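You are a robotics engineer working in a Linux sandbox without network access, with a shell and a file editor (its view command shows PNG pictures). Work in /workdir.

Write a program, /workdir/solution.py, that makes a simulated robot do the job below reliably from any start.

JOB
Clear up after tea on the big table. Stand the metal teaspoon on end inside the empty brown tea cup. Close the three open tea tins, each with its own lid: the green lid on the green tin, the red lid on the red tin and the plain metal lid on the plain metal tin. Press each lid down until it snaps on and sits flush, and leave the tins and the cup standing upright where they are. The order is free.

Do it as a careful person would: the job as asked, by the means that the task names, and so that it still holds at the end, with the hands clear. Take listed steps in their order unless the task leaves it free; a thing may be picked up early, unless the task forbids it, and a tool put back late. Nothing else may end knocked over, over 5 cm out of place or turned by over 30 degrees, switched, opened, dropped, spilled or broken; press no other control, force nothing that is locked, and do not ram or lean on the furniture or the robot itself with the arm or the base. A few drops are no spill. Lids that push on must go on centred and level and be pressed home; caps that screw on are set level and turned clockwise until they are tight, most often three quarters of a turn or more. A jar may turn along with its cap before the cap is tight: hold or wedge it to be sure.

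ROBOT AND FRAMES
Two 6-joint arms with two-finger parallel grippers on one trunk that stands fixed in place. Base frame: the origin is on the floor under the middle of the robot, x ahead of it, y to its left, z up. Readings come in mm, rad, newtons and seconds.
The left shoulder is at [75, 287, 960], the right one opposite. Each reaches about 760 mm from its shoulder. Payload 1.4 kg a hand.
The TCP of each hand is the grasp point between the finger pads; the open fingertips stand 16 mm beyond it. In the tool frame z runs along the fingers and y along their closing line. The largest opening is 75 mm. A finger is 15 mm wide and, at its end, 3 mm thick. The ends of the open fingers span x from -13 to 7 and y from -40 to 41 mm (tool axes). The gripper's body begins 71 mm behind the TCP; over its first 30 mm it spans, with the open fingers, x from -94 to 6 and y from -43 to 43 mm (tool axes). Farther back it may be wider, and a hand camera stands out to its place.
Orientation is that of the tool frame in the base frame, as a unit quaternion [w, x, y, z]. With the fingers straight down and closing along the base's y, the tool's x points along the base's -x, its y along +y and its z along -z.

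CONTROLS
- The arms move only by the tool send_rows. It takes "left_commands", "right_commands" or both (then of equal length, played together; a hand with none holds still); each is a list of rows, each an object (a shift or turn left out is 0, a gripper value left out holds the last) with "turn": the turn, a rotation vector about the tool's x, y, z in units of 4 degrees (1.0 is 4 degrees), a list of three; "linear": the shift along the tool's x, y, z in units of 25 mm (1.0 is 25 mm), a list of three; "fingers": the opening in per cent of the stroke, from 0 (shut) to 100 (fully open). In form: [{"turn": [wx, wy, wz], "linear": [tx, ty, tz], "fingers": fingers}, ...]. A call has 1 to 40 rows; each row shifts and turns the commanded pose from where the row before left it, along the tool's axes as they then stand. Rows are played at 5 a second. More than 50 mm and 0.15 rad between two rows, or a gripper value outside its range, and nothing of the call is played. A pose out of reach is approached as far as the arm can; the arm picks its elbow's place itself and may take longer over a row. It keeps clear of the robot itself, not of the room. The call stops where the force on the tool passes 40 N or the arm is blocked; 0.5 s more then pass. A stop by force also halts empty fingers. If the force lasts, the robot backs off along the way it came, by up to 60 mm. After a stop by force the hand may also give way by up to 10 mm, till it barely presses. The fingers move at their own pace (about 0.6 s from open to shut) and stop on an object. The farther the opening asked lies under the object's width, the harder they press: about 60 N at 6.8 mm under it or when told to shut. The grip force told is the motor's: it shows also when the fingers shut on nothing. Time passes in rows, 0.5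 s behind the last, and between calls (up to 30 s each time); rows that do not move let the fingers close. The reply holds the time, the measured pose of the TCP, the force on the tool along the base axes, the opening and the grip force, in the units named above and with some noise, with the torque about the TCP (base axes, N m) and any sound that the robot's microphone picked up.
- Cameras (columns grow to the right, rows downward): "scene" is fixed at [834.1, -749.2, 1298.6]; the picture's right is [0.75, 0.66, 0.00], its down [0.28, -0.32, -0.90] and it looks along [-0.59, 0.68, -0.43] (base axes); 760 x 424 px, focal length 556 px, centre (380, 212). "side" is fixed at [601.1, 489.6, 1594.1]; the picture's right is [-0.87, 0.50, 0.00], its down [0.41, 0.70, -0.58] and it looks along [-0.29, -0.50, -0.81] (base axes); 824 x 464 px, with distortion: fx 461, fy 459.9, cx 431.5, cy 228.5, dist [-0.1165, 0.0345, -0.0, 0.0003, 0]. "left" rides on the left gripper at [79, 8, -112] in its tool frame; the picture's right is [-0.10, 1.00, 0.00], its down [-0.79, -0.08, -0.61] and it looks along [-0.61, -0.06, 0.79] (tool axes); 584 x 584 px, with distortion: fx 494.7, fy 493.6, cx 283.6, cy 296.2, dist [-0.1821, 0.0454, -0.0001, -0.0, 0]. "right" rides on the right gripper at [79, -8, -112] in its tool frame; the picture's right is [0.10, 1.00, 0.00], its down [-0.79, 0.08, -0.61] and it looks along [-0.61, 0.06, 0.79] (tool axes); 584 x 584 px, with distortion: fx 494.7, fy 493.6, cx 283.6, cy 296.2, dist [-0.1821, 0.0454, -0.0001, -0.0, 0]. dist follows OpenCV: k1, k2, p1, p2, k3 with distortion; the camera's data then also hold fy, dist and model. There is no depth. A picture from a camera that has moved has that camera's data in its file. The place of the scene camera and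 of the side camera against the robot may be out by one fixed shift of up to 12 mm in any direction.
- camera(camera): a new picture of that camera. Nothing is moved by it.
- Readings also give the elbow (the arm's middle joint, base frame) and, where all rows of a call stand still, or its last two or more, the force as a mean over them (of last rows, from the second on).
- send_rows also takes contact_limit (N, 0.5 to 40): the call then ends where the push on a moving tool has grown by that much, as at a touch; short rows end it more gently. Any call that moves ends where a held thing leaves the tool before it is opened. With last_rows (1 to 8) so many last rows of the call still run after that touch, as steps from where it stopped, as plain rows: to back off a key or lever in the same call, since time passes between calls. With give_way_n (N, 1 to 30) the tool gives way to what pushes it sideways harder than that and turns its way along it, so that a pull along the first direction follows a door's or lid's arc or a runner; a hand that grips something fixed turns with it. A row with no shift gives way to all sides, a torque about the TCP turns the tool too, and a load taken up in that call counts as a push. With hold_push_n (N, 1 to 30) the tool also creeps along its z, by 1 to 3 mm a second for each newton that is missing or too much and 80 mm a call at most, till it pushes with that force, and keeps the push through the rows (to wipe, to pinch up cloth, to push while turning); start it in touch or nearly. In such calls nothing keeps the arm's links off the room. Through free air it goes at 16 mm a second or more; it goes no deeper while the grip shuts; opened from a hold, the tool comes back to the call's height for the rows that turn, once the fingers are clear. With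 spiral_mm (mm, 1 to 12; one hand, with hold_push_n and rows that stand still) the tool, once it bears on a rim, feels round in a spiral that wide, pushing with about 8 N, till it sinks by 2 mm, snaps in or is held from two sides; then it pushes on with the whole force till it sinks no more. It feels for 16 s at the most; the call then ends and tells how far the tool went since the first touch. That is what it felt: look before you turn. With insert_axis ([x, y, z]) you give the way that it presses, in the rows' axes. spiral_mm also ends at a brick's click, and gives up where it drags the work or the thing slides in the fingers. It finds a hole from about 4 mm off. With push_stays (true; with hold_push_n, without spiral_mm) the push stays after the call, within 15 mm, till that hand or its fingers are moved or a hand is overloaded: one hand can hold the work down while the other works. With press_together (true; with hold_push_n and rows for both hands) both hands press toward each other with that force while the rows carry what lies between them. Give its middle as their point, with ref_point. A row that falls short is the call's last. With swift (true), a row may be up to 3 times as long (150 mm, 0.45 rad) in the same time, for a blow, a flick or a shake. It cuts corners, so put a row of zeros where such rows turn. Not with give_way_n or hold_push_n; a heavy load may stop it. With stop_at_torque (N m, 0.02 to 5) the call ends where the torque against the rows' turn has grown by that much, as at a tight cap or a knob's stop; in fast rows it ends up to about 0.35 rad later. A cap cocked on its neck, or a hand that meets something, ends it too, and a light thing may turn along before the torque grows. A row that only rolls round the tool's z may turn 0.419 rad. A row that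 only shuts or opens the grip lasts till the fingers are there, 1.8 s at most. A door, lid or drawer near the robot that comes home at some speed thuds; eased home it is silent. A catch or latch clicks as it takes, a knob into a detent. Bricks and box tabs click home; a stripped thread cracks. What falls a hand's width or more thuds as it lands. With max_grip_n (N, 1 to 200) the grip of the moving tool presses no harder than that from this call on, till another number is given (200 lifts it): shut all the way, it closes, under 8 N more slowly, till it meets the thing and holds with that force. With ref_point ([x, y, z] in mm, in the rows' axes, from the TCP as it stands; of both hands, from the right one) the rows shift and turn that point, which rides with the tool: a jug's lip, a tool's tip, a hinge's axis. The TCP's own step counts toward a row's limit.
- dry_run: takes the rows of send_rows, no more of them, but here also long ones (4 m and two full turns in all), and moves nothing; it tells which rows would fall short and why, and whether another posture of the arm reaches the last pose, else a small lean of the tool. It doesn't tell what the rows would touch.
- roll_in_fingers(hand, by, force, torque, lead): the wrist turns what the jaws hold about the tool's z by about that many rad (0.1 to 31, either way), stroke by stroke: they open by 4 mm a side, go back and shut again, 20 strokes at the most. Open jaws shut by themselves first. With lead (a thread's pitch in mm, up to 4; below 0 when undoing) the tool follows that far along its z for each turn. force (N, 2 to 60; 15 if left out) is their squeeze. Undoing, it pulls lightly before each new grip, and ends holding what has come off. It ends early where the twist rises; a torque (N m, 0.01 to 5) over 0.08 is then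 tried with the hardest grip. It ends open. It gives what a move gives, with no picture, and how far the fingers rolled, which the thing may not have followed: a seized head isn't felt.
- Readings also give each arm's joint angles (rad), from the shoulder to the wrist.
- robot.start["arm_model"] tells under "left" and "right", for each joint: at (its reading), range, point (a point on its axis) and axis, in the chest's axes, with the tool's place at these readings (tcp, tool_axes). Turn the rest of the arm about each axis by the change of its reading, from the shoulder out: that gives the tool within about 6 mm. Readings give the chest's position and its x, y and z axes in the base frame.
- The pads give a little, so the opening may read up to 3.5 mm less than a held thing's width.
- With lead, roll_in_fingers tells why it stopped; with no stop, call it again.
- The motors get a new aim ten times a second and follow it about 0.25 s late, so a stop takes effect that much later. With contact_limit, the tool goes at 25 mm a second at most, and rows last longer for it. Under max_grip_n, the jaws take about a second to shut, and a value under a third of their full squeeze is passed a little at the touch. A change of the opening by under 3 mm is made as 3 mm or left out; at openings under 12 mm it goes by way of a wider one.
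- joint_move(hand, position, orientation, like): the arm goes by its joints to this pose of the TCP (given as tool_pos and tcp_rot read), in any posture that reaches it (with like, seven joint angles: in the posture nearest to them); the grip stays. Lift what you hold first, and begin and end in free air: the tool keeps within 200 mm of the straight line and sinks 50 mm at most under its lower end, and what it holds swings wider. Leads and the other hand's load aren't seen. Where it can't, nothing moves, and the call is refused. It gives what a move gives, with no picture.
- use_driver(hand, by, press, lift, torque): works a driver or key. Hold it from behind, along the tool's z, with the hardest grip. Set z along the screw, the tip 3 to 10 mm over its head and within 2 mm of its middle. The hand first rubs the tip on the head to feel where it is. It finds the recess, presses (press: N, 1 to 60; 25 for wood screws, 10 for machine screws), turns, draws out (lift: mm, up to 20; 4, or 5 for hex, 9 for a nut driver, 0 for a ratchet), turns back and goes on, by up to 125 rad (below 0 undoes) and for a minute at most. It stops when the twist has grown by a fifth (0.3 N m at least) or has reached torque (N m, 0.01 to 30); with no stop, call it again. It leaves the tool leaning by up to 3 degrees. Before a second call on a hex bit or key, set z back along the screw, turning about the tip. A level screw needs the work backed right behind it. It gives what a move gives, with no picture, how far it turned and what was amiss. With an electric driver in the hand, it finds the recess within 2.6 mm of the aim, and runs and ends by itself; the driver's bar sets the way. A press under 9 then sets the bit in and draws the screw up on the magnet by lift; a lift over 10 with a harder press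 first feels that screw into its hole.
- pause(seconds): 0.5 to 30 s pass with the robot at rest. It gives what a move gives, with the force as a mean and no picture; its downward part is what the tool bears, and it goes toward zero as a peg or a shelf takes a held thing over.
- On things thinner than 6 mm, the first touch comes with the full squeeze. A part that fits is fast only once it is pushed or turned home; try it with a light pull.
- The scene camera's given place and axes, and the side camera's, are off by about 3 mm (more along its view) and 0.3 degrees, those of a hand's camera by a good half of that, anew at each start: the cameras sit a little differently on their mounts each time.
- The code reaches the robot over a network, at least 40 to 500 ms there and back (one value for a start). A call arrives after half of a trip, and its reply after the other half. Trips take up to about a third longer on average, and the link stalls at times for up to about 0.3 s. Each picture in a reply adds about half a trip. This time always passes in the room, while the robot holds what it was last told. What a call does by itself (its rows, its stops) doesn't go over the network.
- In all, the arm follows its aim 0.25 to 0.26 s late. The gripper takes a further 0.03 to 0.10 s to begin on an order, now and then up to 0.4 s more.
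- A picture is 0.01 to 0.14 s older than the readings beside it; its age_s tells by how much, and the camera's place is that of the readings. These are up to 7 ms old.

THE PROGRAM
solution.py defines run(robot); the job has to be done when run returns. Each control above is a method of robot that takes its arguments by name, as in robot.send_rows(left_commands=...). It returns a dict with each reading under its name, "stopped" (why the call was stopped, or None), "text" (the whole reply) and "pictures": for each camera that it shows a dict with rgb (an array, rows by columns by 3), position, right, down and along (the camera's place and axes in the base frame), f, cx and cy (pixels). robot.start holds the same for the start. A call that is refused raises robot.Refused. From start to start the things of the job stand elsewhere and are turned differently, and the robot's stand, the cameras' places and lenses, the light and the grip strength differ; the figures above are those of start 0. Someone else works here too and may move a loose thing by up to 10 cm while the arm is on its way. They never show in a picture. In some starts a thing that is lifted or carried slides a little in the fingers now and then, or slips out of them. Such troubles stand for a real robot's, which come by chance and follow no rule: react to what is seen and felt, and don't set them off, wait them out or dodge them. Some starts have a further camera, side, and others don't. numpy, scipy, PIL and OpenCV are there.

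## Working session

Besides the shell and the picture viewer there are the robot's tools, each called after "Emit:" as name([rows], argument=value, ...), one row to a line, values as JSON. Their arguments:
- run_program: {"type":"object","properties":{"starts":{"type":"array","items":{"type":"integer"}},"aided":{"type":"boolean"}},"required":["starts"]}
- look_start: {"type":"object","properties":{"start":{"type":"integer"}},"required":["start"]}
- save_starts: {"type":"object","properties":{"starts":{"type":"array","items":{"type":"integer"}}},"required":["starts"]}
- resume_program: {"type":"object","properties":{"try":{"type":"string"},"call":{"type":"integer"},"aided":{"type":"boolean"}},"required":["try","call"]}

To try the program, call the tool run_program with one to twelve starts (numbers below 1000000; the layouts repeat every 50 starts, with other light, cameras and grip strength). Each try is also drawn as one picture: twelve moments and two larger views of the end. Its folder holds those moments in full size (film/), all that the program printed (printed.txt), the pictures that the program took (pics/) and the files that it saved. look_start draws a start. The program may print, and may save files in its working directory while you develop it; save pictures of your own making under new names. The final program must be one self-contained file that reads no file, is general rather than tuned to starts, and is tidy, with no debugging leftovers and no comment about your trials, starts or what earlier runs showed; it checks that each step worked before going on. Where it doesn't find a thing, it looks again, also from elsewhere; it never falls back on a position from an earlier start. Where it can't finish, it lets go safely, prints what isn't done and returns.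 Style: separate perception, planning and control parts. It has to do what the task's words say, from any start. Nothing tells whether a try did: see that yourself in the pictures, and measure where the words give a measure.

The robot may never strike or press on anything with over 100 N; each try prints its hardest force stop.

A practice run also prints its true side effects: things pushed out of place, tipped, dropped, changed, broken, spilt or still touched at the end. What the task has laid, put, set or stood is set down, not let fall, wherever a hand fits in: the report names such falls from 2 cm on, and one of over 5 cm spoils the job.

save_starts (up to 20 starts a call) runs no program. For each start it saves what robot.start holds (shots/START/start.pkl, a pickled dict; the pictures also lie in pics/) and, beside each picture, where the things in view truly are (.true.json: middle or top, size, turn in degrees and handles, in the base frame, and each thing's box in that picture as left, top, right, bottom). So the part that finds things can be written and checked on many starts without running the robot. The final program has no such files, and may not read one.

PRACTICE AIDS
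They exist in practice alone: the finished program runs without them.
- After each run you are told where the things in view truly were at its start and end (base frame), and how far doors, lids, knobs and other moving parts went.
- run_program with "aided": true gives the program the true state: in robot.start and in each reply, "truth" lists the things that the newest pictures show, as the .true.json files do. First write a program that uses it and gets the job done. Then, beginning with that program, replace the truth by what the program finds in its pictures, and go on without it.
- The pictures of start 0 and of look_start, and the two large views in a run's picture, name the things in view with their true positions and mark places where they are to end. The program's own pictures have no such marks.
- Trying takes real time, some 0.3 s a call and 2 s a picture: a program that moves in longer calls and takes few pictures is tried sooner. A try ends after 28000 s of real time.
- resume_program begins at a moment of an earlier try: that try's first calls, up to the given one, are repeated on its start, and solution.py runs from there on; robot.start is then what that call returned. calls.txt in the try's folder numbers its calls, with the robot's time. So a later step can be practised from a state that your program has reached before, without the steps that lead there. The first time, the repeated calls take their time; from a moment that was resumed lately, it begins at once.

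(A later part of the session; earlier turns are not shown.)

```bash
cd /workdir && cat dev/src/00_head.py dev/src/30_plan.py
```

```text
"""Clear up after tea: close three tins with their lids, stand the teaspoon in the brown cup.

Parts: geometry, the arm's model, perception, planning, control, and the job itself.
Lengths are in mm, angles in rad, positions in the base frame unless said otherwise.
"""
from contextlib import suppress
from dataclasses import dataclass
from itertools import combinations, product
from typing import NamedTuple

import cv2
import numpy as np
from scipy.ndimage import maximum_filter
from scipy.optimize import least_squares
from scipy.spatial.transform import Rotation

# ============================================================ geometry

UP = np.array([0.0, 0.0, 1.0])
DEG = np.pi / 180


def length(v):
    return np.linalg.norm(v, axis=-1)


def unit(v):
    return v / np.maximum(np.linalg.norm(v, axis=-1, keepdims=True), 1e-12)


def rot_x(a):
    c, s = np.cos(a), np.sin(a)
    return np.array([[1, 0, 0], [0, c, -s], [0, s, c]])


def rot_y(a):
    c, s = np.cos(a), np.sin(a)
    return np.array([[c, 0, s], [0, 1, 0], [-s, 0, c]])


def rot_z(a):
    c, s = np.cos(a), np.sin(a)
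    return np.array([[c, -s, 0], [s, c, 0], [0, 0, 1]])


def turn_by(vector):
    return Rotation.from_rotvec(vector).as_matrix()


def turn_of(matrix):
    return Rotation.from_matrix(matrix).as_rotvec()


def angle_between(a, b):
    return np.arctan2(length(np.cross(a, b)), a @ b)


def turn_between(a, b):
    """The shortest turn that takes direction a to direction b."""
    return turn_by(unit(np.cross(a, b)) * angle_between(a, b))


def heading(yaw):
    return np.array([np.cos(yaw), np.sin(yaw), 0.0])


def yaw_of(v):
    return np.arctan2(v[1], v[0])


def across(v, axis):
    """The part of v that lies square to a unit axis."""
    return v - (v @ axis)[..., None] * axis


def square_to(axis):
    """Two unit vectors square to an axis and to each other; for an upright one, y and -x."""
    first = unit(np.cross(axis, [1.0, 0.0, 0.0] if abs(axis[0]) < 0.8 else UP))
    return first, np.cross(axis, first)


def circle(axis, count):
    """Unit vectors evenly spread round an axis."""
    first, second = square_to(axis)
    angles = np.linspace(0, 2 * np.pi, count, endpoint=False)
    return np.outer(np.cos(angles), first) + np.outer(np.sin(angles), second)


def hand_axes(yaw, pitch):
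    """Tool axes with a level closing line; the fingers lean by pitch from straight down toward yaw."""
    return rot_z(yaw) @ rot_y(np.pi - pitch)


class Pose(NamedTuple):
    pos: np.ndarray
    axes: np.ndarray

    def apply(self, points):
        return self.pos + points @ self.axes.T

    def shifted(self, by):
        return Pose(self.pos + by, self.axes)

    def then(self, inner):
        """Where a pose lies that is given in this one's frame."""
        return Pose(self.apply(inner.pos), self.axes @ inner.axes)

    def inverse(self):
        return Pose(-self.pos @ self.axes, self.axes.T)


# ============================================================ planning

CLEAR_HEIGHT = TABLE + 165.0
NO_LOAD = np.zeros((0, 3))
GRIP_DEPTH = 5.0
LID_PITCHES = np.array([30, 35, 25, 40, 20]) * DEG
HANDLE_OPENING, BOWL_OPENING = 28.0, 50.0
CUP_DEPTH = 69.0
CUP_ENTRY = CUP_DEPTH + 15.0
GOOD, FAIR, TIGHT, POOR = 16.0, 8.0, 2.0, -12.0
CAMERA_HULL = np.array(list(product((-24, 24), (-24, 24), (2, -28))), float)
WRIST_HULL = np.array(list(product((-80, 0), (-36, 36), (-100, -200))), float)
MOTOR_HULL = np.vstack([34 * circle(np.array([1.0, 0.0, 0.0]), 10) + [x, 0, 0] for x in (-92, -70, -48)])


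def wire(hulls):
    """Points on all the lines between the corners of each of some convex bodies."""
    lines = [np.linspace(a, b, 2 + int(length(b - a) / 20)) for hull in hulls for a, b in combinations(hull, 2)]
    return np.unique(np.vstack(lines).round(), axis=0)


class LidPlan(NamedTuple):
    merit: float
    side: str
    yaw: float
    pitch: float


class SpoonGrip(NamedTuple):
    """A grip on the spoon at along, facing its bowl (1) or its handle's end (-1).

    The hand leans along the spoon by pitch and, in tight places, to the side by roll.
    """
    facing: int
    pitch: float
    along: float
    roll: float = 0.0

    @property
    def opening(self):
        return HANDLE_OPENING if self.along < SPOON.NECK else BOWL_OPENING

    @property
    def awkwardness(self):
        """The middle of the handle is the surest place to hold."""
        return np.interp(self.along, (-56, -42, -28, -10, 8, SPOON.BOWL), (7, 2, 0, 0, 2, 6)) + 12 * abs(self.roll)

    @property
    def suits_cup(self):
        return self.facing > 0 and not self.roll and SPOON.TIP - self.along > CUP_DEPTH + 25

    def held(self):
        """The spoon's pose in the tool frame, if the fingertips were on the table as they shut."""
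        axes = rot_x(self.roll) @ hand_axes(0.0 if self.facing > 0 else np.pi, self.pitch)
        tips = np.array(list(product((-7, 7), (-self.opening / 2, self.opening / 2), [16]))) @ axes.T
        pos = np.array([self.along - 11 * axes[0, 2], -11 * axes[1, 2], 0.5 - tips[:, 2].min()])
        return Pose(pos, axes).inverse()

    def load(self):
        return self.held().apply(SPOON.hull())

    def hand_for(self, spoon):
        return Pose(spoon.pos, spoon.axes).then(self.held().inverse())


class SpoonPull(NamedTuple):
    """Shut fingertips set on the spoon at along, to draw it over the table. The yaw counts from its length."""
    yaw: float
    pitch: float
    along: float

    opening = 0.0

    def hand_for(self, spoon):
        axes = hand_axes(self.yaw, self.pitch)
        return Pose(spoon.pos, spoon.axes).then(Pose([self.along, 0, 3] - axes @ [4, 0, 16], axes))


class SpoonPlan(NamedTuple):
    """With lay_at, the spoon is only laid down or drawn there, to be taken anew."""
    merit: float
    side: str
    grip: tuple
    lay_at: Pose


NO_SPOON_PLAN = SpoonPlan(-np.inf, "", None, None)


def merit_of(plan):
    return plan.merit


def gap_to(posts, points):
    """The least distance from points to upright cylinders; below zero inside."""
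    out = length(points[:, None, :2] - posts[:, :2]) - posts[:, 2]
    over = points[:, None, 2] - posts[:, 3]
    return np.min(np.where((out > 0) & (over > 0), np.hypot(out, over), np.maximum(out, over)), initial=np.inf)


def lid_way(top, yaw, pitch):
    """Hand poses at a lid with its top there: to look at it, just behind it, and round it."""
    grasp = Pose(top - GRIP_DEPTH * UP, hand_axes(yaw, pitch))
    behind = grasp.shifted(-35 * heading(yaw))
    return behind.shifted(48 * UP), behind, grasp


def lid_in_hand(pitch):
    return lid_way(np.zeros(3), 0.0, pitch)[2].inverse().then(standing(np.zeros(3)))


def spoon_in_cup(rim, yaw, lean):
    """The spoon with its bowl on the cup's bottom and its handle leaning away from yaw, just off the rim."""
    axes = rot_z(yaw) @ rot_y(np.pi / 2 - lean)
    tip = rim - CUP_DEPTH * UP + max(CUP_DEPTH * np.tan(lean) - 19, 0.0) * heading(yaw)
    return Pose(tip - axes @ [SPOON.TIP, 0, SPOON.bowl_height], axes)


def out_of_cup(hand):
    """The shift with which a hand draws its open fingers back from the spoon that stands in the cup."""
    return 15 * UP - 45 * hand.axes[:, 2]


class Planner:
    """Chooses poses that one arm reaches and in which its hand keeps clear of the things on the table."""

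    def __init__(self, model, scene):
        self.model, self.scene = model, scene
        self.failed_grips, self.tried_yaws = [], []
        camera = model.mount.apply(CAMERA_HULL)
        stalk = np.vstack([camera[camera[:, 2] < model.mount.pos[2]], [[0, -20, -110], [0, 20, -110]]])
        self.hands = {opening: wire([WRIST_HULL, camera, stalk] + gripper_hulls(opening))
                      for opening in (OPEN, HANDLE_OPENING, BOWL_OPENING, SpoonPull.opening)}

    def swept(self, poses, body):
        """Where a body that rides with the tool, and the motor that juts out of the wrist, are at these poses."""
        motors = [self.model.wrist(pose).apply(MOTOR_HULL) for pose in poses]
        return np.vstack([pose.apply(body) for pose in poses] + motors)

    def hover(self, pose, load=NO_LOAD):
        """A pose above the given one, drawn in if need be, with hand and load over everything on the table."""
        lowest = self.swept([pose], np.vstack([self.hands[OPEN], load]))[:, 2].min()
        above = pose.shifted(max(CLEAR_HEIGHT - lowest, 0.0) * UP)
        inward = -heading(self.model.bearing(pose.pos))
        choices = (above.shifted(back * inward) for back in range(0, 150, 20))
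        return next((choice for choice in choices if self.model.room(choice) > 0.03), above)

    def viewpoint(self, point, yaw, height=345.0):
        """A reachable pose with the camera that high over the table and the point in its clear field, or None."""
        for pitch in np.arange(10, 45, 8) * DEG:
            axes = hand_axes(yaw, pitch)
            sight = axes @ rot_y(-20 * DEG) @ UP
            eye = point + sight * (TABLE + height - point[2]) / sight[2]
            pose = Pose(eye - axes @ self.model.mount.pos, axes)
            if self.model.room(pose) > 0.1:
                return pose
        return None

    def merit(self, way, target, place, opening=OPEN, load=NO_LOAD):
        """How good it is to come down from above and go through the poses of way; -inf if out of reach.

        It counts the gap to other things and to the table, the joints' room, and how far the hand
        juts out behind the target, where things stand that are not known.
        """
        room = min(self.model.room(pose) for pose in way)
        if room < 0.03:
            return -np.inf
        above = self.hover(way[0], load)
        if self.model.room(above) < 0.03:
            return -np.inf
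        way = [Pose(pos, above.axes) for pos in np.linspace(above.pos, way[0].pos, 4)[1:-1]] + list(way)
        hand = self.hands[opening]
        ends = np.vstack([pose.apply(np.vstack([hand[hand[:, 2] >= -35], load])) for pose in way])
        bulk = self.swept(way, hand[hand[:, 2] < -35])
        gap = min(gap_to(self.scene.posts(target), ends), gap_to(self.scene.posts(), bulk), bulk[:, 2].min() - TABLE)
        jut = self.jut(np.vstack([ends, bulk]), place)
        return min(gap, 10 + 0.5 * (gap - 10), 18) + 30 * min(room, 0.2) - 0.3 * jut - 6

    def jut(self, points, place):
        limit = max(self.scene.depth(place) + 45, self.scene.back())
        return np.max(self.scene.depth(points[points[:, 2] < TABLE + 200]), initial=limit) - limit

    def approach(self, name, top, pitch, load=NO_LOAD):
        """The best (merit, yaw) for taking a lid whose top is there, or for bringing it there as a load.

        Where there is room, a further try comes from another side, and so sees the thing in another light.
        """
        def repeats(yaw):
            return sum(thing == name and abs(yaw - tried) < 15 * DEG for thing, tried in self.tried_yaws)

        bearing = self.model.bearing(top)
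        far = 0.02 * (length(top - self.model.kinematics.foot) - 450)
        options = []
        for turn in np.arange(-100, 101, 10) * DEG:
            way = lid_way(top, bearing + turn, pitch)
            merit = self.merit(way[::2] if len(load) else way, name, top, load=load)
            options.append((merit - 7 * abs(turn) - far, bearing + turn))
        roomy = [(merit, yaw) for merit, yaw in options if merit > 0] or [max(options)]
        return max(roomy, key=lambda option: option[0] - 8 * repeats(option[1]))

    def onto_tin(self, tin, pitch, load):
        return self.approach(tin, self.scene.places[tin] + LID_RISE * UP, pitch, load)

    def lay_lid(self, lid, top, pitch, load):
        """The top and the yaw for laying a lid down: where it lay or, if that is no longer clear, beside it."""
        options = []
        for place in [top] + [spot.pos for spot in self.scene.spots_near(top, [0.0], 20 * circle(UP, 4))][:20]:
            merit, yaw = self.approach(lid, place, pitch, load)
            options.append((merit, place, yaw))
            if merit > 0:
                break
        return max(options, key=lambda option: option[0])[1:]

    def plan_lid(self, lid, tin):
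        plans = []
        for pitch in LID_PITCHES:
            taking, yaw = self.approach(lid, self.scene.places[lid], pitch)
            setting, _ = self.onto_tin(tin, pitch, lid_in_hand(pitch).apply(self.scene.shapes[lid].hull()))
            merit = 0.75 * min(taking, setting) + 0.25 * max(taking, setting) - 0.25 * abs(pitch / DEG - 30)
            plans.append(LidPlan(merit, self.model.side, yaw, pitch))
            if merit > GOOD:
                break
        return max(plans)

    def plan_press(self, tin):
        options = [(*self.approach(tin, self.scene.places[tin], pitch), pitch) for pitch in LID_PITCHES]
        return max(LidPlan(merit - 0.25 * abs(pitch / DEG - 25), self.model.side, yaw, pitch)
                   for merit, yaw, pitch in options)

    def at_spoon(self, grip, spoon):
        """The merit of taking the spoon, or laying it down, in that pose with that grip."""
        merit = self.merit([grip.hand_for(spoon)], "spoon", self.scene.spoon.pos, grip.opening, grip.load())
        return merit - grip.awkwardness - 2 * self.failed_grips.count(grip)

    def pull(self, along, goal):
        """The best plan for drawing the spoon to the goal, with the fingertips on it at along."""
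        spoon, plans = self.scene.spoon, []
        for yaw, pitch in product(np.arange(0, 360, 15) * DEG, np.array([10, 20, 30]) * DEG):
            pull = SpoonPull(yaw, pitch, along)
            merit = self.merit([pull.hand_for(spoon), pull.hand_for(goal)], "spoon", spoon.pos, pull.opening)
            plans.append(SpoonPlan(merit - 4 * self.failed_grips.count(pull), self.model.side, pull, goal))
        return max(plans, key=merit_of)

    def low_way(self, grip, start, goal, place, rises=(0, 15, 35, 70)):
        """The lowest clear way that takes the spoon from start to over a goal near place; empty if there is none."""
        body, posts = np.vstack([self.hands[grip.opening], grip.load()]), self.scene.posts("spoon")
        lows = [pose.apply(body)[:, 2].min() for pose in (start, goal)]
        farthest = max(self.scene.spoon.pos, place, key=self.scene.depth)
        for rise in rises:
            way = [pose.shifted((max(lows) + rise - low) * UP) for pose, low in zip((start, goal), lows)]
            if self.model.room(way[1]) > 0.03 and gap_to(posts, way[1].apply(body)) > 14:
                poses = [self.model.between(*way, part) for part in np.linspace(0.05, 1, 16)]
                points = self.swept(poses, body)
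                gap = min(gap_to(posts, points), points[:, 2].min() - TABLE)
                if gap > 14 and min(map(self.model.room, poses)) > 0.03 and self.jut(points, farthest) < 20:
                    return way
        return []

    def toward_cup(self, grip, start, in_cup):
        """A low way that brings the spoon level toward the cup and farther onto the table; may be empty."""
        def safety(spoon, rise=0):
            nearest_to_edge = self.scene.depth(spoon.apply(np.outer([0, 2 * SPOON.END], [1, 0, 0]))).min()
            return nearest_to_edge - 0.1 * length(spoon.pos - in_cup.pos) - rise

        def turned(place, more=0.0):
            """The spoon lying level, with the wrist rolled about as the cup needs it."""
            swing = self.model.bearing(place) - self.model.bearing(in_cup.pos)
            return Pose(np.append(place[:2], TABLE + 25), rot_z(yaw_of(in_cup.axes[:, 0]) + swing + more))

        shifts = np.array(list(product(range(-180, 61, 20), range(-320, 121, 40), [0]))) @ self.scene.table_axes.T
        spoons = [turned(in_cup.pos + shift, more) for shift, more in product(shifts, (0, 20 * DEG, -20 * DEG))]
        as_it_is = min(safety(self.scene.spoon), safety(turned(self.scene.spoon.pos)))
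        options = [(spoon, rise) for spoon, rise in product(spoons, (0, 25))
                   if safety(spoon, rise) > as_it_is and self.scene.depth(spoon.pos - self.scene.spoon.pos) > -15]
        entry = grip.hand_for(in_cup).shifted(CUP_ENTRY * UP)
        for spoon, rise in sorted(options, key=lambda option: -safety(*option)):
            way = self.low_way(grip, start, grip.hand_for(spoon), in_cup.pos, [rise])
            if way and self.low_way(grip, way[1], entry, in_cup.pos):
                return way
        return []

    def into_cup(self, grip):
        """The best (merit, yaw, lean) for standing the spoon in the cup from that grip."""
        rim, options = self.scene.places["cup"], []
        if self.viewpoint(rim, self.model.bearing(rim)) is None:
            return -np.inf, 0.0, 0.0
        for yaw, lean in product(np.arange(0, 360, 15) * DEG, np.array([12, 20, 26]) * DEG):
            hand = grip.hand_for(spoon_in_cup(rim, yaw, lean))
            way = [hand.shifted(CUP_ENTRY * UP), hand, hand.shifted(out_of_cup(hand))]
            merit = self.merit(way, "cup", rim, grip.opening, grip.load())
            options.append((merit - 0.15 * abs(lean / DEG - 20) - 2 * abs(self.model.joints(hand)[5]), yaw, lean))
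        return max(options)


def spoon_grips():
    pitches, places = np.arange(-16, 33, 8) * DEG, (-28.0, -42.0, -56.0, -10.0, 8.0, SPOON.BOWL)
    choices = [*product((1, -1), pitches, places),
               *product((1, -1), pitches[::2], places[3:], (-12 * DEG, 12 * DEG)),
               *product((1, -1), pitches[:5:2], places[3:], (-24 * DEG, 24 * DEG))]
    return [SpoonGrip(*choice) for choice in choices]


def plan_pull(takers, planners, scene):
    """How one of the takers is to draw the spoon along its length, out to where the fingers fit round it."""
    best = NO_SPOON_PLAN
    for along, distance in product((SPOON.END + 15, SPOON.BOWL), (80, 60, 40)):
        goal = Pose(scene.spoon.pos + np.sign(along) * distance * scene.spoon.axes[:, 0], scene.spoon.axes)
        if scene.on_table([goal], np.array([[along, 0, 0]])):
            plan = max((planner.pull(along, goal) for planner in takers), key=merit_of)
            later = max(planner.at_spoon(grip, goal) for planner, grip in product(planners, spoon_grips()))
            best = max(best, plan._replace(merit=min(plan.merit, later)), key=merit_of)
    return best


def plan_spoon(takers, planners, scene):
    """How one of the takers is to take the spoon: to stand it in the cup, or else to make it lie more handily."""
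    grips = list(product(planners, spoon_grips()))
    for_cup = [(planner.into_cup(grip)[0], planner, grip) for planner, grip in grips if grip.suits_cup]
    for_cup = sorted((entry for entry in for_cup if entry[0] > 0), key=lambda entry: -entry[0])

    def direct(spoon, allowed):
        best = NO_SPOON_PLAN
        for merit, planner, grip in for_cup:
            if merit > best.merit and planner in allowed:
                merit = min(merit, planner.at_spoon(grip, spoon))
                best = max(best, SpoonPlan(merit, planner.model.side, grip, None), key=merit_of)
        return best

    best = direct(scene.spoon, takers)
    takes = [(planner.at_spoon(grip, scene.spoon), planner, grip) for planner, grip in grips if planner in takers]
    takes = sorted(takes, key=lambda entry: -entry[0])[:8]
    if takes[0][0] < TIGHT:
        pull = plan_pull(takers, planners, scene)
        if pull.merit > takes[0][0] + 3:
            return pull
    ends = np.outer([SPOON.END, SPOON.BOWL], [1, 0, 0])
    for spoon in scene.spots_near(scene.spoon.pos, np.arange(0, 360, 30) * DEG, ends):
        if best.merit > FAIR:
            break
        later = direct(spoon, planners).merit
        for merit, planner, grip in takes:
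            if min(merit, later) - 3 > best.merit:
                merit = min(merit, later, planner.at_spoon(grip, spoon)) - 3
                best = max(best, SpoonPlan(merit, planner.model.side, grip, spoon), key=merit_of)
    return best
```

```bash
cd /workdir && cat dev/src/40_control.py; sed -n 1,260p dev/src/50_job.py
```

```text
# ============================================================ control

class Setback(Exception):
    """A step did not work out; the job may try it again."""


class Arm:
    """Brings one hand to true poses, although its joints are soft and stick."""

    LAG = np.array([3.0, 9.0, 9.0, 5.0, 5.0, 5.0]) * 1e-3
    CLOSE_ENOUGH = np.array([1.0, 1.5, 1.5, 3.0, 3.0, 4.0]) * 1e-3
    STIFFNESS = np.array([80.0, 80.0, 80.0, 10.0, 10.0, 10.0]) * 1e3
    SLANT = 0.2
    REST = {"linear": [0.0, 0.0, 0.0]}

    def __init__(self, robot, side):
        self.robot, self.side = robot, side
        self.model = ArmModel(robot.start, side)
        self.snaps = 0
        self.read(robot.start)
        self.aim = self.joints

    @property
    def pose(self):
        return self.model.pose(self.joints)

    def read(self, reply):
        self.reply = reply
        self.joints = self.model.kinematics.inverse(read_pose(reply, self.side))
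        self.opening = reply[f"{self.side}_grip_width"]
        self.snaps += "snap" in str(reply.get("heard", ""))

    def anchor(self):
        """In free air, command the pose that the hand has, so that the commanded pose is known exactly."""
        keys = "tool_pos", "tcp_rot", "joint angles"
        position, orientation, like = (self.reply[f"{self.side}_{key}"] for key in keys)
        self.aim = self.joints
        try:
            self.read(self.robot.joint_move(hand=self.side, position=position, orientation=orientation, like=like))
        except self.robot.Refused as refusal:
            print(f"{self.side} arm: {refusal}")

    def send(self, rows):
        try:
            self.read(self.robot.send_rows(**{f"{self.side}_commands": rows}))
        except self.robot.Refused as refusal:
            raise Setback(str(refusal)) from refusal
        if self.reply["stopped"] or "out of reach" in self.reply["text"]:
            self.aim = self.joints
            raise Setback(self.reply["stopped"] or "a pose was out of reach")

    def steps(self, start, end, turn_rate):
        """The way between two sets of joint angles, as rows of allowed size with the angles they lead to."""
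        step = self.model.kinematics.pose(start).inverse().then(self.model.kinematics.pose(end))
        turn = turn_of(step.axes)
        if length(step.pos) < 48 and length(turn) < turn_rate:
            return [({"linear": (step.pos / 25).tolist(), "turn": (turn / (4 * DEG)).tolist()}, end)]
        middle = (start + end) / 2
        return self.steps(start, middle, turn_rate) + self.steps(middle, end, turn_rate)

    def follow(self, aims, turn_rate=0.145):
        """Lead the commanded pose through these joint angles, kept within the joints' limits."""
        aims = [self.model.kinematics.allowed(aim) for aim in aims]
        steps = [step for start, end in zip([self.aim] + aims, aims) for step in self.steps(start, end, turn_rate)]
        for first in range(0, len(steps), 39):
            rows, reached = zip(*steps[first:first + 39])
            self.send([*rows, self.REST])
            self.aim = reached[-1]

    def move(self, *goals, step=30.0):
        """Take the TCP along straight lines, easing in and out, each joint led by its friction's lag."""
        start, joints, aims = self.pose, self.joints, []
        lead = np.clip(self.aim - joints, -self.LAG, self.LAG)
        for goal in goals:
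            swing = np.abs(self.model.joints(goal) - joints).max()
            count = int(max(length(goal.pos - start.pos) / step, swing / 0.09)) + 2
            for part in (1 - np.cos(np.linspace(0, np.pi, count + 1)[1:])) / 2:
                before, joints = joints, self.model.joints(self.model.between(start, goal, part))
                lead = np.where(np.abs(joints - before) > 3e-4, np.sign(joints - before) * self.LAG, lead)
                aims.append(joints + lead)
            start = goal
        self.follow(aims)

    def settle(self, goal, within=1.0, tries=5):
        """Work off what friction leaves of a move, till the TCP is that near to the goal."""
        target = self.model.joints(goal)
        for _ in range(tries):
            if length((goal.pos - self.pose.pos) * [1, 1, 0.6]) < within:
                break
            miss, pull = target - self.joints, self.aim - self.joints
            way = np.sign(miss)
            lead = way * np.clip(way * pull, 0.7 * self.LAG, 3 * self.LAG)
            self.follow([np.where(np.abs(miss) > self.CLOSE_ENOUGH, target + lead, self.aim)])
        note('  settle', self.pose.pos - goal.pos, np.degrees(turn_of(self.pose.axes @ goal.axes.T)))  #D

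    def nudge(self, shift):
        """Shift the commanded pose slowly, whatever the hand is touching."""
        start, parts = self.model.pose(self.aim), np.linspace(0, 1, int(length(shift) / 5) + 2)[1:]
        self.follow([self.model.joints(start.shifted(part * shift)) for part in parts])

    def bear(self, pose, force):
        """Hold a pose at the hand's present height and push down, by stretching each joint's spring.

        The push slants a little with the fingers: enough to spare the soft wrist, too little to tip a tin.
        """
        joints = self.model.joints(pose.shifted((self.pose.pos - pose.pos)[2] * UP))
        push = force * (self.SLANT * unit(across(pose.axes[:, 2], UP)) - UP)
        self.follow([joints + self.model.kinematics.levers(joints) @ push / self.STIFFNESS], turn_rate=0.03)

    def set_fingers(self, opening):
        self.send([{"fingers": 100 * opening / OPEN}, self.REST])

    def look(self):
        view = View(self.robot.camera(camera=self.side)["pictures"][self.side], self.model, self.opening)
        self.joints = view.joints
        return view

    def look_from_afar(self):
        return Picture(self.robot.camera(camera="scene")["pictures"]["scene"])


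# ============================================================ the job

COLOURS = ("green", "red", "metal")
ATTEMPTS = 5
ROUNDS = 14
SEARCHES = 3


class NotFound(Setback):
    """A search of the whole table has not shown a thing."""


class Hand:
    """One arm with its planner, and what it carries."""

    def __init__(self, arm, scene):
        self.arm, self.scene = arm, scene
        self.planner = Planner(arm.model, scene)
        self.outward = np.sign(arm.model.kinematics.foot[1])
        self.shape = self.held = None

    def load(self):
        return self.held.apply(self.shape.hull()) if self.held else NO_LOAD

    def lift(self):
        self.arm.move(self.arm.pose.shifted(25 * UP), step=8.0)

    def travel(self, goal):
        """Go up, over the things, and down to the goal."""
        ends = self.arm.pose, goal
        up, over = (self.planner.hover(pose, self.load()) for pose in ends)
        way = [pose for pose, end in zip((up, over), ends) if length(pose.pos - end.pos) > 3]
        self.arm.move(*way, goal)

    def come_down(self, goal, tries=2):
        self.arm.settle(goal.shifted((self.arm.pose.pos - goal.pos)[2] * UP), within=1.5, tries=3)
        self.arm.move(goal, step=5.0)
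        self.arm.settle(goal, within=1.5, tries=tries)

    def park(self):
        rest = Pose(self.arm.model.kinematics.foot + [200, 150 * self.outward, 40], hand_axes(0.0, 5 * DEG))
        if length(self.arm.pose.pos - rest.pos) > 40:
            self.travel(rest)

    def look(self):
        """A picture, with what a held lid hides left out."""
        view = self.arm.look()
        if isinstance(self.shape, Round):
            held = find_in_hand(view, self.shape, self.held)
            if held is None:
                raise Setback("the lid is not seen between the fingers")
            note('  held', held.pos, np.degrees(turn_of(turn_between(self.held.axes[:,2], held.axes[:,2]))))  #D
            self.held = held
            view.cover(view.hand.apply(self.load()))
        return view

    def confirm(self, name):
        """The exact fix of the thing that the hand faces, or None if it is not where it was."""
        self.planner.tried_yaws.append((name, yaw_of(self.arm.pose.axes[:, 2])))
        return self.scene.confirm(self.look(), name)

    def look_at(self, point, yaw):
        """A picture of a point from above, in a list that is empty if the arm cannot get there."""
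        pose = self.planner.viewpoint(point, yaw)
        if pose is None:
            return []
        self.travel(pose)
        return [self.look()]

    def sweep(self, turn):
        """Pictures of this arm's half of the table."""
        points = ((370, 290, 14), (510, 290, 100), (510, 90, 100), (370, 90, 14))
        return [view for x, y, height in points
                for view in self.look_at(np.array([x, y * self.outward, TABLE + height]), -turn * self.outward)]

    def spot(self, name):
        """Look where a thing was and, if it is gone, round about."""
        place = self.scene.place_of(name)
        bearing = self.arm.model.bearing(place)
        for ahead, aside, turn in ((0, 0, 0), (-70, 0, 0), (60, 0, 0), (0, 80, -0.5), (0, -80, 0.5)):
            if name in self.scene.take_in(self.look_at(place + rot_z(bearing) @ [ahead, aside, 0], bearing + turn)):
                note('spot', name, self.scene.place_of(name), ahead, aside)  #D
                return
        self.scene.forget(name)
        raise Setback(f"the {name} is not where it was")

    def let_go(self, opening, retreat):
        self.shape = self.held = None
        self.arm.set_fingers(opening)
        self.arm.move(self.arm.pose.shifted(retreat), step=8.0)

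    def put_down(self):
        """As a last resort, lower what the hand holds till it rests on something, and let go."""
        height = self.arm.pose.apply(self.load())[:, 2].min() - TABLE
        with suppress(Setback):
            self.arm.move(self.arm.pose.shifted(-height * UP), step=4.0)
        self.let_go(min(self.arm.opening + 25, OPEN), 30 * UP)

    def press(self, seat):
        """Push down ever harder with the hand at that pose, till a snap is heard or the hand strays."""
        snaps = self.arm.snaps
        for force in range(4, 36, 3):
            with suppress(Setback):
                self.arm.bear(seat, force)
            astray = self.arm.pose.pos - seat.pos
            note('  press', force, astray)  #D
            if self.arm.snaps > snaps or length(astray[:2]) > 10 or astray[2] < -35:
                break
        for _ in range(2):
            self.arm.bear(seat, 1.0)

    def views_of_cup(self):
        """Pictures of the cup, taken as they are asked for: from where the hand is, then from other sides."""
        yield self.look()
        self.spot("cup")
        rim = self.scene.places["cup"]
        for turn in (0.0, 0.5, -0.5):
            yield from self.look_at(rim, self.arm.model.bearing(rim) + turn)

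    def sees_spoon_in_cup(self, expected):
        """Whether two pictures show the spoon's handle in the same place; if it is expected, a clear one will do."""
        earlier = 0.0
        for view in self.views_of_cup():
            cup = find_close_by(view, "cup", CUP, self.scene.places["cup"])
            note('  cup seen', cup is not None)  #D
            if cup is not None:
                signs = handle_signs(view, cup.pos)
                note('  handle', signs.max(), np.minimum(signs, earlier).max())  #D
                if np.minimum(signs, earlier).max() > 4 or (expected and signs.max() > 10):
                    return True
                earlier = np.maximum(signs, earlier)
        return False


class Work:
    """Something done with one thing in one hand. After a setback, the thing is put back where it lay."""

    opening = OPEN

    def __init__(self, hand, name):
        self.hand, self.arm, self.scene, self.name = hand, hand.arm, hand.scene, name

    def __enter__(self):
        return self

    def __exit__(self, kind, setback, trace):
        if kind is not Setback:
            return
        for _ in range(3):
            with suppress(Setback):
                self.give_up()
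                return
        if self.hand.held:
            self.scene.forget(self.name)
            self.hand.put_down()

    def give_up(self):
        self.arm.send([Arm.REST] * 3)
        if self.hand.held and not self.still_held():
            note('LOST', self.name)  #D
            self.hand.shape = self.hand.held = None
            self.scene.forget(self.name)
        if not self.hand.held:
            self.arm.set_fingers(np.clip(self.arm.opening, self.opening, OPEN))
        self.hand.lift()
        self.arm.anchor()
        if self.hand.held:
            self.put_back()


class LidWork(Work):
    """Takes one lid to its tin and presses it home."""

    TILT = 6 * DEG
    SHORT = 4.5

    def __init__(self, hand, lid, tin, plan):
        super().__init__(hand, lid)
        self.tin, self.plan, self.yaw, self.pitch = tin, plan, plan.yaw, plan.pitch
        self.shape, self.lay_at = self.scene.shapes[lid], self.scene.places[lid]

    def still_held(self):
        return self.arm.opening > self.shape.radius

    def slide_round(self, rise):
        """Slide the open fingers round the lid from behind, which centres it; its pose in the hand, or None."""
        self.hand.travel(lid_way(self.scene.places[self.name], self.yaw, self.pitch)[0])
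        fix = self.hand.confirm(self.name)
        if fix is None:
            raise Setback(f"the {self.name} is not where it was")
        note('lid', fix.pos, fix.score)  #D
        _, behind, grasp = lid_way(fix.pos + rise * UP, self.yaw, self.pitch)
        self.arm.move(behind, step=12.0)
        self.arm.settle(behind)
        for _ in range(3):
            self.arm.move(grasp, step=3.0)
            self.arm.settle(grasp, within=2.0, tries=3)
            view = self.hand.look()
            held = find_in_hand(view, self.shape, lid_in_hand(self.pitch))
            if held is None:
                break
            grasp = lid_way(view.hand.apply(held.pos) + rise * UP, self.yaw, self.pitch)[2]
            note('  round', view.hand.apply(held.pos) - fix.pos, grasp.pos - view.hand.pos)  #D
            if length(grasp.pos - view.hand.pos) < 4.0:
                return held
        return None

    def take(self):
        self.arm.set_fingers(OPEN)
        held = self.slide_round(0.0) or self.slide_round(4.0)
        if held is None:
            raise Setback(f"the {self.name} did not come between the fingers")
        self.arm.set_fingers(0.0)
        if self.arm.opening < 2 * self.shape.radius - 7:
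            raise Setback(f"the fingers missed the {self.name}")
        self.hand.shape, self.hand.held = self.shape, held
        self.scene.forget(self.name)
        self.hand.lift()

    def put_back(self):
        with suppress(Setback):
            self.hand.look()
        top, self.yaw = self.hand.planner.lay_lid(self.name, self.lay_at, self.pitch, self.hand.load())
        goal = self.hand_with(top - self.shape.height * UP)
        self.hand.travel(goal.shifted(25 * UP))
        self.hand.come_down(goal)
        self.hand.let_go(OPEN, 15 * UP - 30 * heading(self.yaw))
        self.scene.places[self.name] = top

    def hand_with(self, mouth, tilt=0.0):
        """The hand's pose with the middle of the lid's mouth there and its near edge lowered by tilt."""
        axes = hand_axes(self.yaw, self.pitch)
        axis = np.cos(tilt) * UP - np.sin(tilt) * heading(self.yaw)
        axes = turn_between(axes @ self.hand.held.axes[:, 2], axis) @ axes
        return Pose(mouth - axes @ self.hand.held.apply(-self.shape.height * UP), axes)

    def mouth(self):
        return self.arm.pose.then(self.hand.held).apply(-self.shape.height * UP)

    def face_tin(self):
        """Carry the lid to just short of the tin; the middle of the tin's top, or None if it is not there."""
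        merit, self.yaw = self.hand.planner.onto_tin(self.tin, self.pitch, self.hand.load())
        if merit < POOR:
            raise Setback(f"the {self.tin} cannot be reached with the lid")
        self.hand.travel(self.hand_with(self.scene.places[self.tin] - 35 * heading(self.yaw) + 27 * UP))
        fix = self.hand.confirm(self.tin)
        note('tin', merit, fix and (fix.pos, round(fix.score,2), round(fix.seen,2)))  #D
        return fix and fix.pos

    def hook(self, top):
        """Hook the lid's near edge behind the neck and slide it on till it drops over; whether it did."""
        frame = rot_z(self.yaw)
        start = self.hand_with(top + frame @ [-self.SHORT, 0, 11], self.TILT)
        self.arm.move(start, step=8.0)
        self.arm.settle(start, within=2.5, tries=2)
        fix = fit(self.hand.look(), self.scene.shapes[self.tin], standing(top), (3.0, 3.0, 1.0), 0.3 * DEG)
        note('  tin again', fix.pos - top, fix.score, fix.seen)  #D
        if fix.score < 0.45:
            return False
        self.arm.move(self.hand_with(fix.pos + frame @ [-self.SHORT, 0, 0], self.TILT), step=3.0)
```

```bash
cd /workdir && sed -n 261,566p dev/src/50_job.py; cat dev/rec.py
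```

```text
        for _ in range(20):
            ahead, aside, over = (self.mouth() - fix.pos) @ frame
            sag = (self.arm.pose.pos - self.arm.model.pose(self.arm.aim).pos)[2]
            note('  hook', np.array([ahead, aside, over, sag]))  #D
            if over < -9:
                return True
            if ahead > 7:
                break
            forward = 1.5 if over < 1 or sag > 12 else -0.5 * (ahead + self.SHORT)
            self.arm.nudge(frame @ [forward, -0.5 * aside, -1.5 if sag < 14 else 0.0])
        return False

    def put_on(self):
        """Set the lid on the tin, press it down and let go."""
        for _ in range(ATTEMPTS):
            top = self.face_tin()
            if top is None:
                self.hand.spot(self.tin)
            elif self.hook(top):
                self.hand.press(self.hand_with(self.mouth()))
                self.hand.let_go(OPEN, 15 * UP - 40 * heading(self.yaw))
                return
            else:
                self.hand.lift()
        raise Setback(f"the {self.name} did not go onto the {self.tin}")


class PressWork(Work):
    """Presses a lid that lies on its tin home, with the fingertips from above."""

    FINGERTIP = np.array([7.0, 0.0, 16.0])
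    opening = 36.0

    def press(self, plan):
        self.arm.set_fingers(OPEN)
        self.hand.travel(lid_way(self.scene.places[self.name], plan.yaw, plan.pitch)[0])
        fix = self.hand.confirm(self.name)
        if fix is None:
            raise Setback(f"the {self.name} is not where it was")
        self.arm.set_fingers(self.opening)
        axes = hand_axes(plan.yaw, plan.pitch)
        seat = Pose(fix.pos - axes @ self.FINGERTIP, axes)
        self.arm.move(seat.shifted(15 * UP), step=8.0)
        self.hand.come_down(seat)
        self.hand.press(seat)
        self.hand.lift()
        self.hand.let_go(OPEN, -35 * heading(plan.yaw))


class SpoonWork(Work):
    """Takes the spoon by its handle and stands it in the cup, or first makes it lie more handily."""

    SINK = 5.0

    def __init__(self, hand, grip):
        super().__init__(hand, "spoon")
        self.grip, self.opening = grip, grip.opening
        self.in_cup = self.earlier = None

    def still_held(self):
        return self.arm.opening > 0.5

    def reach(self, firmly):
        """Bring the fingertips down at the spoon, till they bear on it or on the table."""
        self.arm.set_fingers(self.opening)
        self.hand.travel(self.grip.hand_for(self.scene.spoon).shifted(30 * UP))
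        fix = find_spoon_close_by(self.hand.look(), self.scene.spoon)
        if fix is None:
            raise Setback("the spoon is not where it was")
        self.scene.spoon = Pose(np.append(fix.pos[:2], TABLE), rot_z(yaw_of(fix.axes[:, 0])))
        goal = self.grip.hand_for(self.scene.spoon)
        self.hand.come_down(goal.shifted(-self.SINK * UP), tries=2 if firmly else 0)
        if length(self.arm.pose.pos - goal.pos) > 9:
            raise Setback("the hand did not get down to the spoon")

    def pull(self, spoon):
        shift = spoon.pos - self.scene.spoon.pos
        self.reach(firmly=False)
        note('pull from', self.arm.pose.pos, self.arm.model.pose(self.arm.aim).pos - self.arm.pose.pos)  #D
        self.hand.look()  #D
        self.arm.nudge(shift)
        note('pull to', shift, self.arm.pose.pos, self.arm.model.pose(self.arm.aim).pos - self.arm.pose.pos)  #D
        self.hand.look()  #D
        self.scene.spoon = spoon
        self.hand.lift()

    def take(self):
        self.reach(firmly=True)
        self.arm.set_fingers(0.0)
        if not self.still_held():
            raise Setback("the fingers missed the spoon")
        self.hand.shape, self.hand.held = SPOON, self.grip.held()
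        self.hand.lift()
        note('spoon grip', self.arm.opening)  #D
        self.hand.look()  #D

    def give_up(self):
        self.hand.planner.failed_grips.append(self.grip)
        super().give_up()

    def put_back(self):
        self.lay(self.scene.spoon)

    def carry(self, spoon, over):
        """Bring the spoon that far over a pose, no higher than the things on the way need."""
        goal = self.grip.hand_for(spoon).shifted(over * UP)
        way = self.hand.planner.low_way(self.grip, self.arm.pose, goal, spoon.pos)
        note('carry low', way and way[1].pos - goal.pos)  #D
        if way:
            self.arm.move(*way, goal)
        else:
            self.hand.travel(goal)

    def lay(self, spoon):
        self.carry(spoon, 25.0)
        self.hand.come_down(self.grip.hand_for(spoon))
        self.scene.spoon = spoon
        self.hand.let_go(self.opening, 30 * UP)

    def find_cup(self):
        """See where the cup stands, and choose the pose that the spoon is to have in it."""
        self.hand.spot("cup")
        self.earlier = self.arm.look_from_afar()
        merit, yaw, lean = self.hand.planner.into_cup(self.grip)
        note('into cup', merit, yaw / DEG, lean / DEG)  #D
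        if merit < POOR:
            raise Setback("the cup cannot be reached with the spoon")
        self.in_cup = spoon_in_cup(self.scene.places["cup"], yaw, lean)

    def cup_has_gone(self):
        return cup_has_gone(self.earlier, self.arm.look_from_afar(), self.scene.places["cup"])

    def lower_into_cup(self):
        """Bring the spoon upright over the cup and lower it; whether the cup was still there."""
        goal = self.grip.hand_for(self.in_cup)
        self.carry(self.in_cup, CUP_ENTRY)
        self.arm.settle(goal.shifted(CUP_ENTRY * UP), within=2.0)
        self.hand.look()  #D
        if self.cup_has_gone():
            return False
        self.arm.move(goal.shifted(12 * UP), step=8.0)
        self.hand.come_down(goal)
        self.hand.look()  #D
        note('in cup', self.arm.pose.pos - goal.pos, self.arm.opening)  #D
        if not self.still_held() or length(self.arm.pose.pos - goal.pos) > 15:
            raise Setback("the spoon did not go into the cup")
        return True

    def stand(self):
        way = self.hand.planner.toward_cup(self.grip, self.arm.pose, self.in_cup)
        note('swing', way and way[1].pos - self.arm.pose.pos)  #D
        self.arm.move(*way)
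        for _ in range(ATTEMPTS):
            if self.lower_into_cup():
                break
            self.find_cup()
        else:
            raise Setback("the cup is not where it was")
        self.scene.forget("spoon")
        self.hand.let_go(self.opening + 18, out_of_cup(self.arm.pose))
        if not self.hand.sees_spoon_in_cup(expected=True):
            raise Setback("the spoon is not seen in the cup")


class Job:
    def __init__(self, robot):
        arms = [Arm(robot, side) for side in ("left", "right")]
        self.scene = Scene([arm.model for arm in arms])
        self.hands = {arm.side: Hand(arm, self.scene) for arm in arms}
        self.planners = [hand.planner for hand in self.hands.values()]
        self.left_to_do = [f"{colour} tin" for colour in COLOURS] + ["spoon"]
        self.snapped = set()
        self.sought_in_vain = []

    def use(self, side):
        """The hand of that side, with the other one out of its way."""
        for hand in self.hands.values():
            if hand.arm.side != side:
                hand.park()
        return self.hands[side]

    def survey(self, turn):
        views = []
        for side in self.hands:
            hand = self.use(side)
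            hand.arm.set_fingers(OPEN)
            own = hand.sweep(turn)
            centre_camera(hand.arm.model, own)
            views += own
        self.scene.take_in(views)
        note('survey', {k: v[:2].round() for k, v in self.scene.places.items()}, self.scene.place_of('spoon'))  #D

    def search(self, *names):
        """Survey the table, from ever other sides, till the named things are found."""
        for turn in (0.0, 0.5, -0.4, None):
            missing = [name for name in names if self.scene.place_of(name) is None]
            if missing and turn is None:
                raise NotFound("not found: " + ", ".join(missing))
            if missing:
                self.survey(turn + 0.15 * (len(self.sought_in_vain) % SEARCHES))

    def fresh_plan(self, name, make_plan):
        """The plan for a thing, made after the hand that is to carry it out has seen it from above.

        The first look may pass the thing on to the other hand; after the second, it stays with the hand that looked.
        """
        plan = make_plan(self.planners)
        for may_pass in (True, False):
            if plan.merit < POOR:
                break
            hand = self.use(plan.side)
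            hand.spot(name)
            plan = make_plan(self.planners if may_pass else [hand.planner])
            if plan.side == hand.arm.side and plan.merit >= POOR:
                note('plan', name, plan.side, plan.merit, (plan.yaw/DEG, plan.pitch/DEG) if name!='spoon' else (plan.grip, plan.lay_at and (plan.lay_at.pos, yaw_of(plan.lay_at.axes[:,0])/DEG)))  #D
                return plan
        raise Setback(f"no way to get at the {name}")

    def close(self, tin):
        lid = tin.replace("tin", "lid")
        if lid in self.scene.shapes:
            self.search(lid, tin)
            plan = self.fresh_plan(lid, lambda takers: max(planner.plan_lid(lid, tin) for planner in takers))
            hand = self.use(plan.side)
            snaps = hand.arm.snaps
            with LidWork(hand, lid, tin, plan) as work:
                work.take()
                work.put_on()
            self.scene.put_together(lid, tin)
        else:
            self.search(tin)
            plan = self.fresh_plan(tin, lambda takers: max(planner.plan_press(tin) for planner in takers))
            hand = self.use(plan.side)
            snaps = hand.arm.snaps
            with PressWork(hand, tin) as work:
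                work.press(plan)
        if hand.arm.snaps > snaps:
            self.snapped.add(tin)
        fix = hand.confirm(tin)
        note('closed', tin in self.snapped, fix and (fix.pos, fix.score))  #D
        if fix is None:
            hand.spot(tin)
        if tin not in self.snapped:
            raise Setback(f"the {lid} has not snapped on")
        self.left_to_do.remove(tin)

    def stand_spoon(self):
        """Take the spoon a step toward the cup. One that is nowhere on the table may have slipped into the cup."""
        self.search("cup")
        try:
            self.search("spoon")
        except NotFound:
            hand = self.use("left" if self.scene.places["cup"][1] > 0 else "right")
            if not hand.sees_spoon_in_cup(expected=False):
                raise
            self.left_to_do.remove("spoon")
            return
        plan = self.fresh_plan("spoon", lambda takers: plan_spoon(takers, self.planners, self.scene))
        with SpoonWork(self.use(plan.side), plan.grip) as work:
            if isinstance(plan.grip, SpoonPull):
                work.pull(plan.lay_at)
            elif plan.lay_at:
                work.take()
                work.lay(plan.lay_at)
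            else:
                work.find_cup()
                work.take()
                work.stand()
                self.left_to_do.remove("spoon")

    def ease(self, name):
        """How easy a part of the job is as things stand. The spoon comes last, when the lids are out of its way."""
        lid = name.replace("tin", "lid")
        if {lid, name} <= set(self.scene.places):
            return max(planner.plan_lid(lid, name).merit for planner in self.planners)
        return -np.inf

    def do(self):
        for hand in self.hands.values():
            hand.arm.anchor()
        with suppress(Setback):
            self.search("spoon", *self.scene.shapes)
        self.scene.square_up()
        note('table', yaw_of(self.scene.table_axes[:, 0]) / DEG)  #D
        for _ in range(ROUNDS):
            this_round = [name for name in self.left_to_do if self.sought_in_vain.count(name) < SEARCHES]
            while this_round and not any(hand.held for hand in self.hands.values()):
                name = max(this_round, key=self.ease)
                this_round.remove(name)
                try:
                    if name == "spoon":
                        self.stand_spoon()
                    else:
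                        self.close(name)
                except Setback as setback:
                    print(f"{name}: {setback}")
                    if isinstance(setback, NotFound):
                        self.sought_in_vain.append(name)
        for hand in self.hands.values():
            with suppress(Setback):
                hand.park()
        print("not done: " + ", ".join(self.left_to_do) if self.left_to_do else "all done")


def run(robot):
    Job(robot).do()

import pickle as _pk, traceback as _tb
np.set_printoptions(precision=1, suppress=True, linewidth=200, legacy='1.25')
def note(*a):
    s=' '.join(f'{x:.2f}' if isinstance(x,float) else str(x) for x in a)
    REC.notes.append(f'[{len(REC.log)-1}] '+s); REC.log.append(('note',{}, {},s)) if False else None
class _Rec:
    def __init__(s, robot):
        s._r = robot; s.start = robot.start; s.Refused = robot.Refused; s.log = [('start', {}, robot.start, '')]; s.tag=''; s.notes=[]
    def __getattr__(s, name):
        fn = getattr(s._r, name)
        def call(**k):
            r = fn(**k)
            c = dict(r)
            if c.get('pictures'):
                c['pictures'] = {n: {**p, 'rgb': cv2.imencode('.png', p['rgb'])[1]} for n, p in c['pictures'].items()}
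            s.log.append((name, k, c, s.tag))
            if r.get('stopped') or r.get('heard'): note('!!', r.get('stopped'), r.get('heard'))
            return r
        return call
_run = run
_print = print
def print(*a): note('PRINT',*a); _print(*a)
def run(robot):
    global REC
    REC = r = _Rec(robot)
    try: _run(r)
    except Exception:
        note(_tb.format_exc()); raise
    finally:
        _pk.dump(r.log, open('log.pkl', 'wb')); open('notes.txt','w').write('\n'.join(r.notes)+'\n')
```

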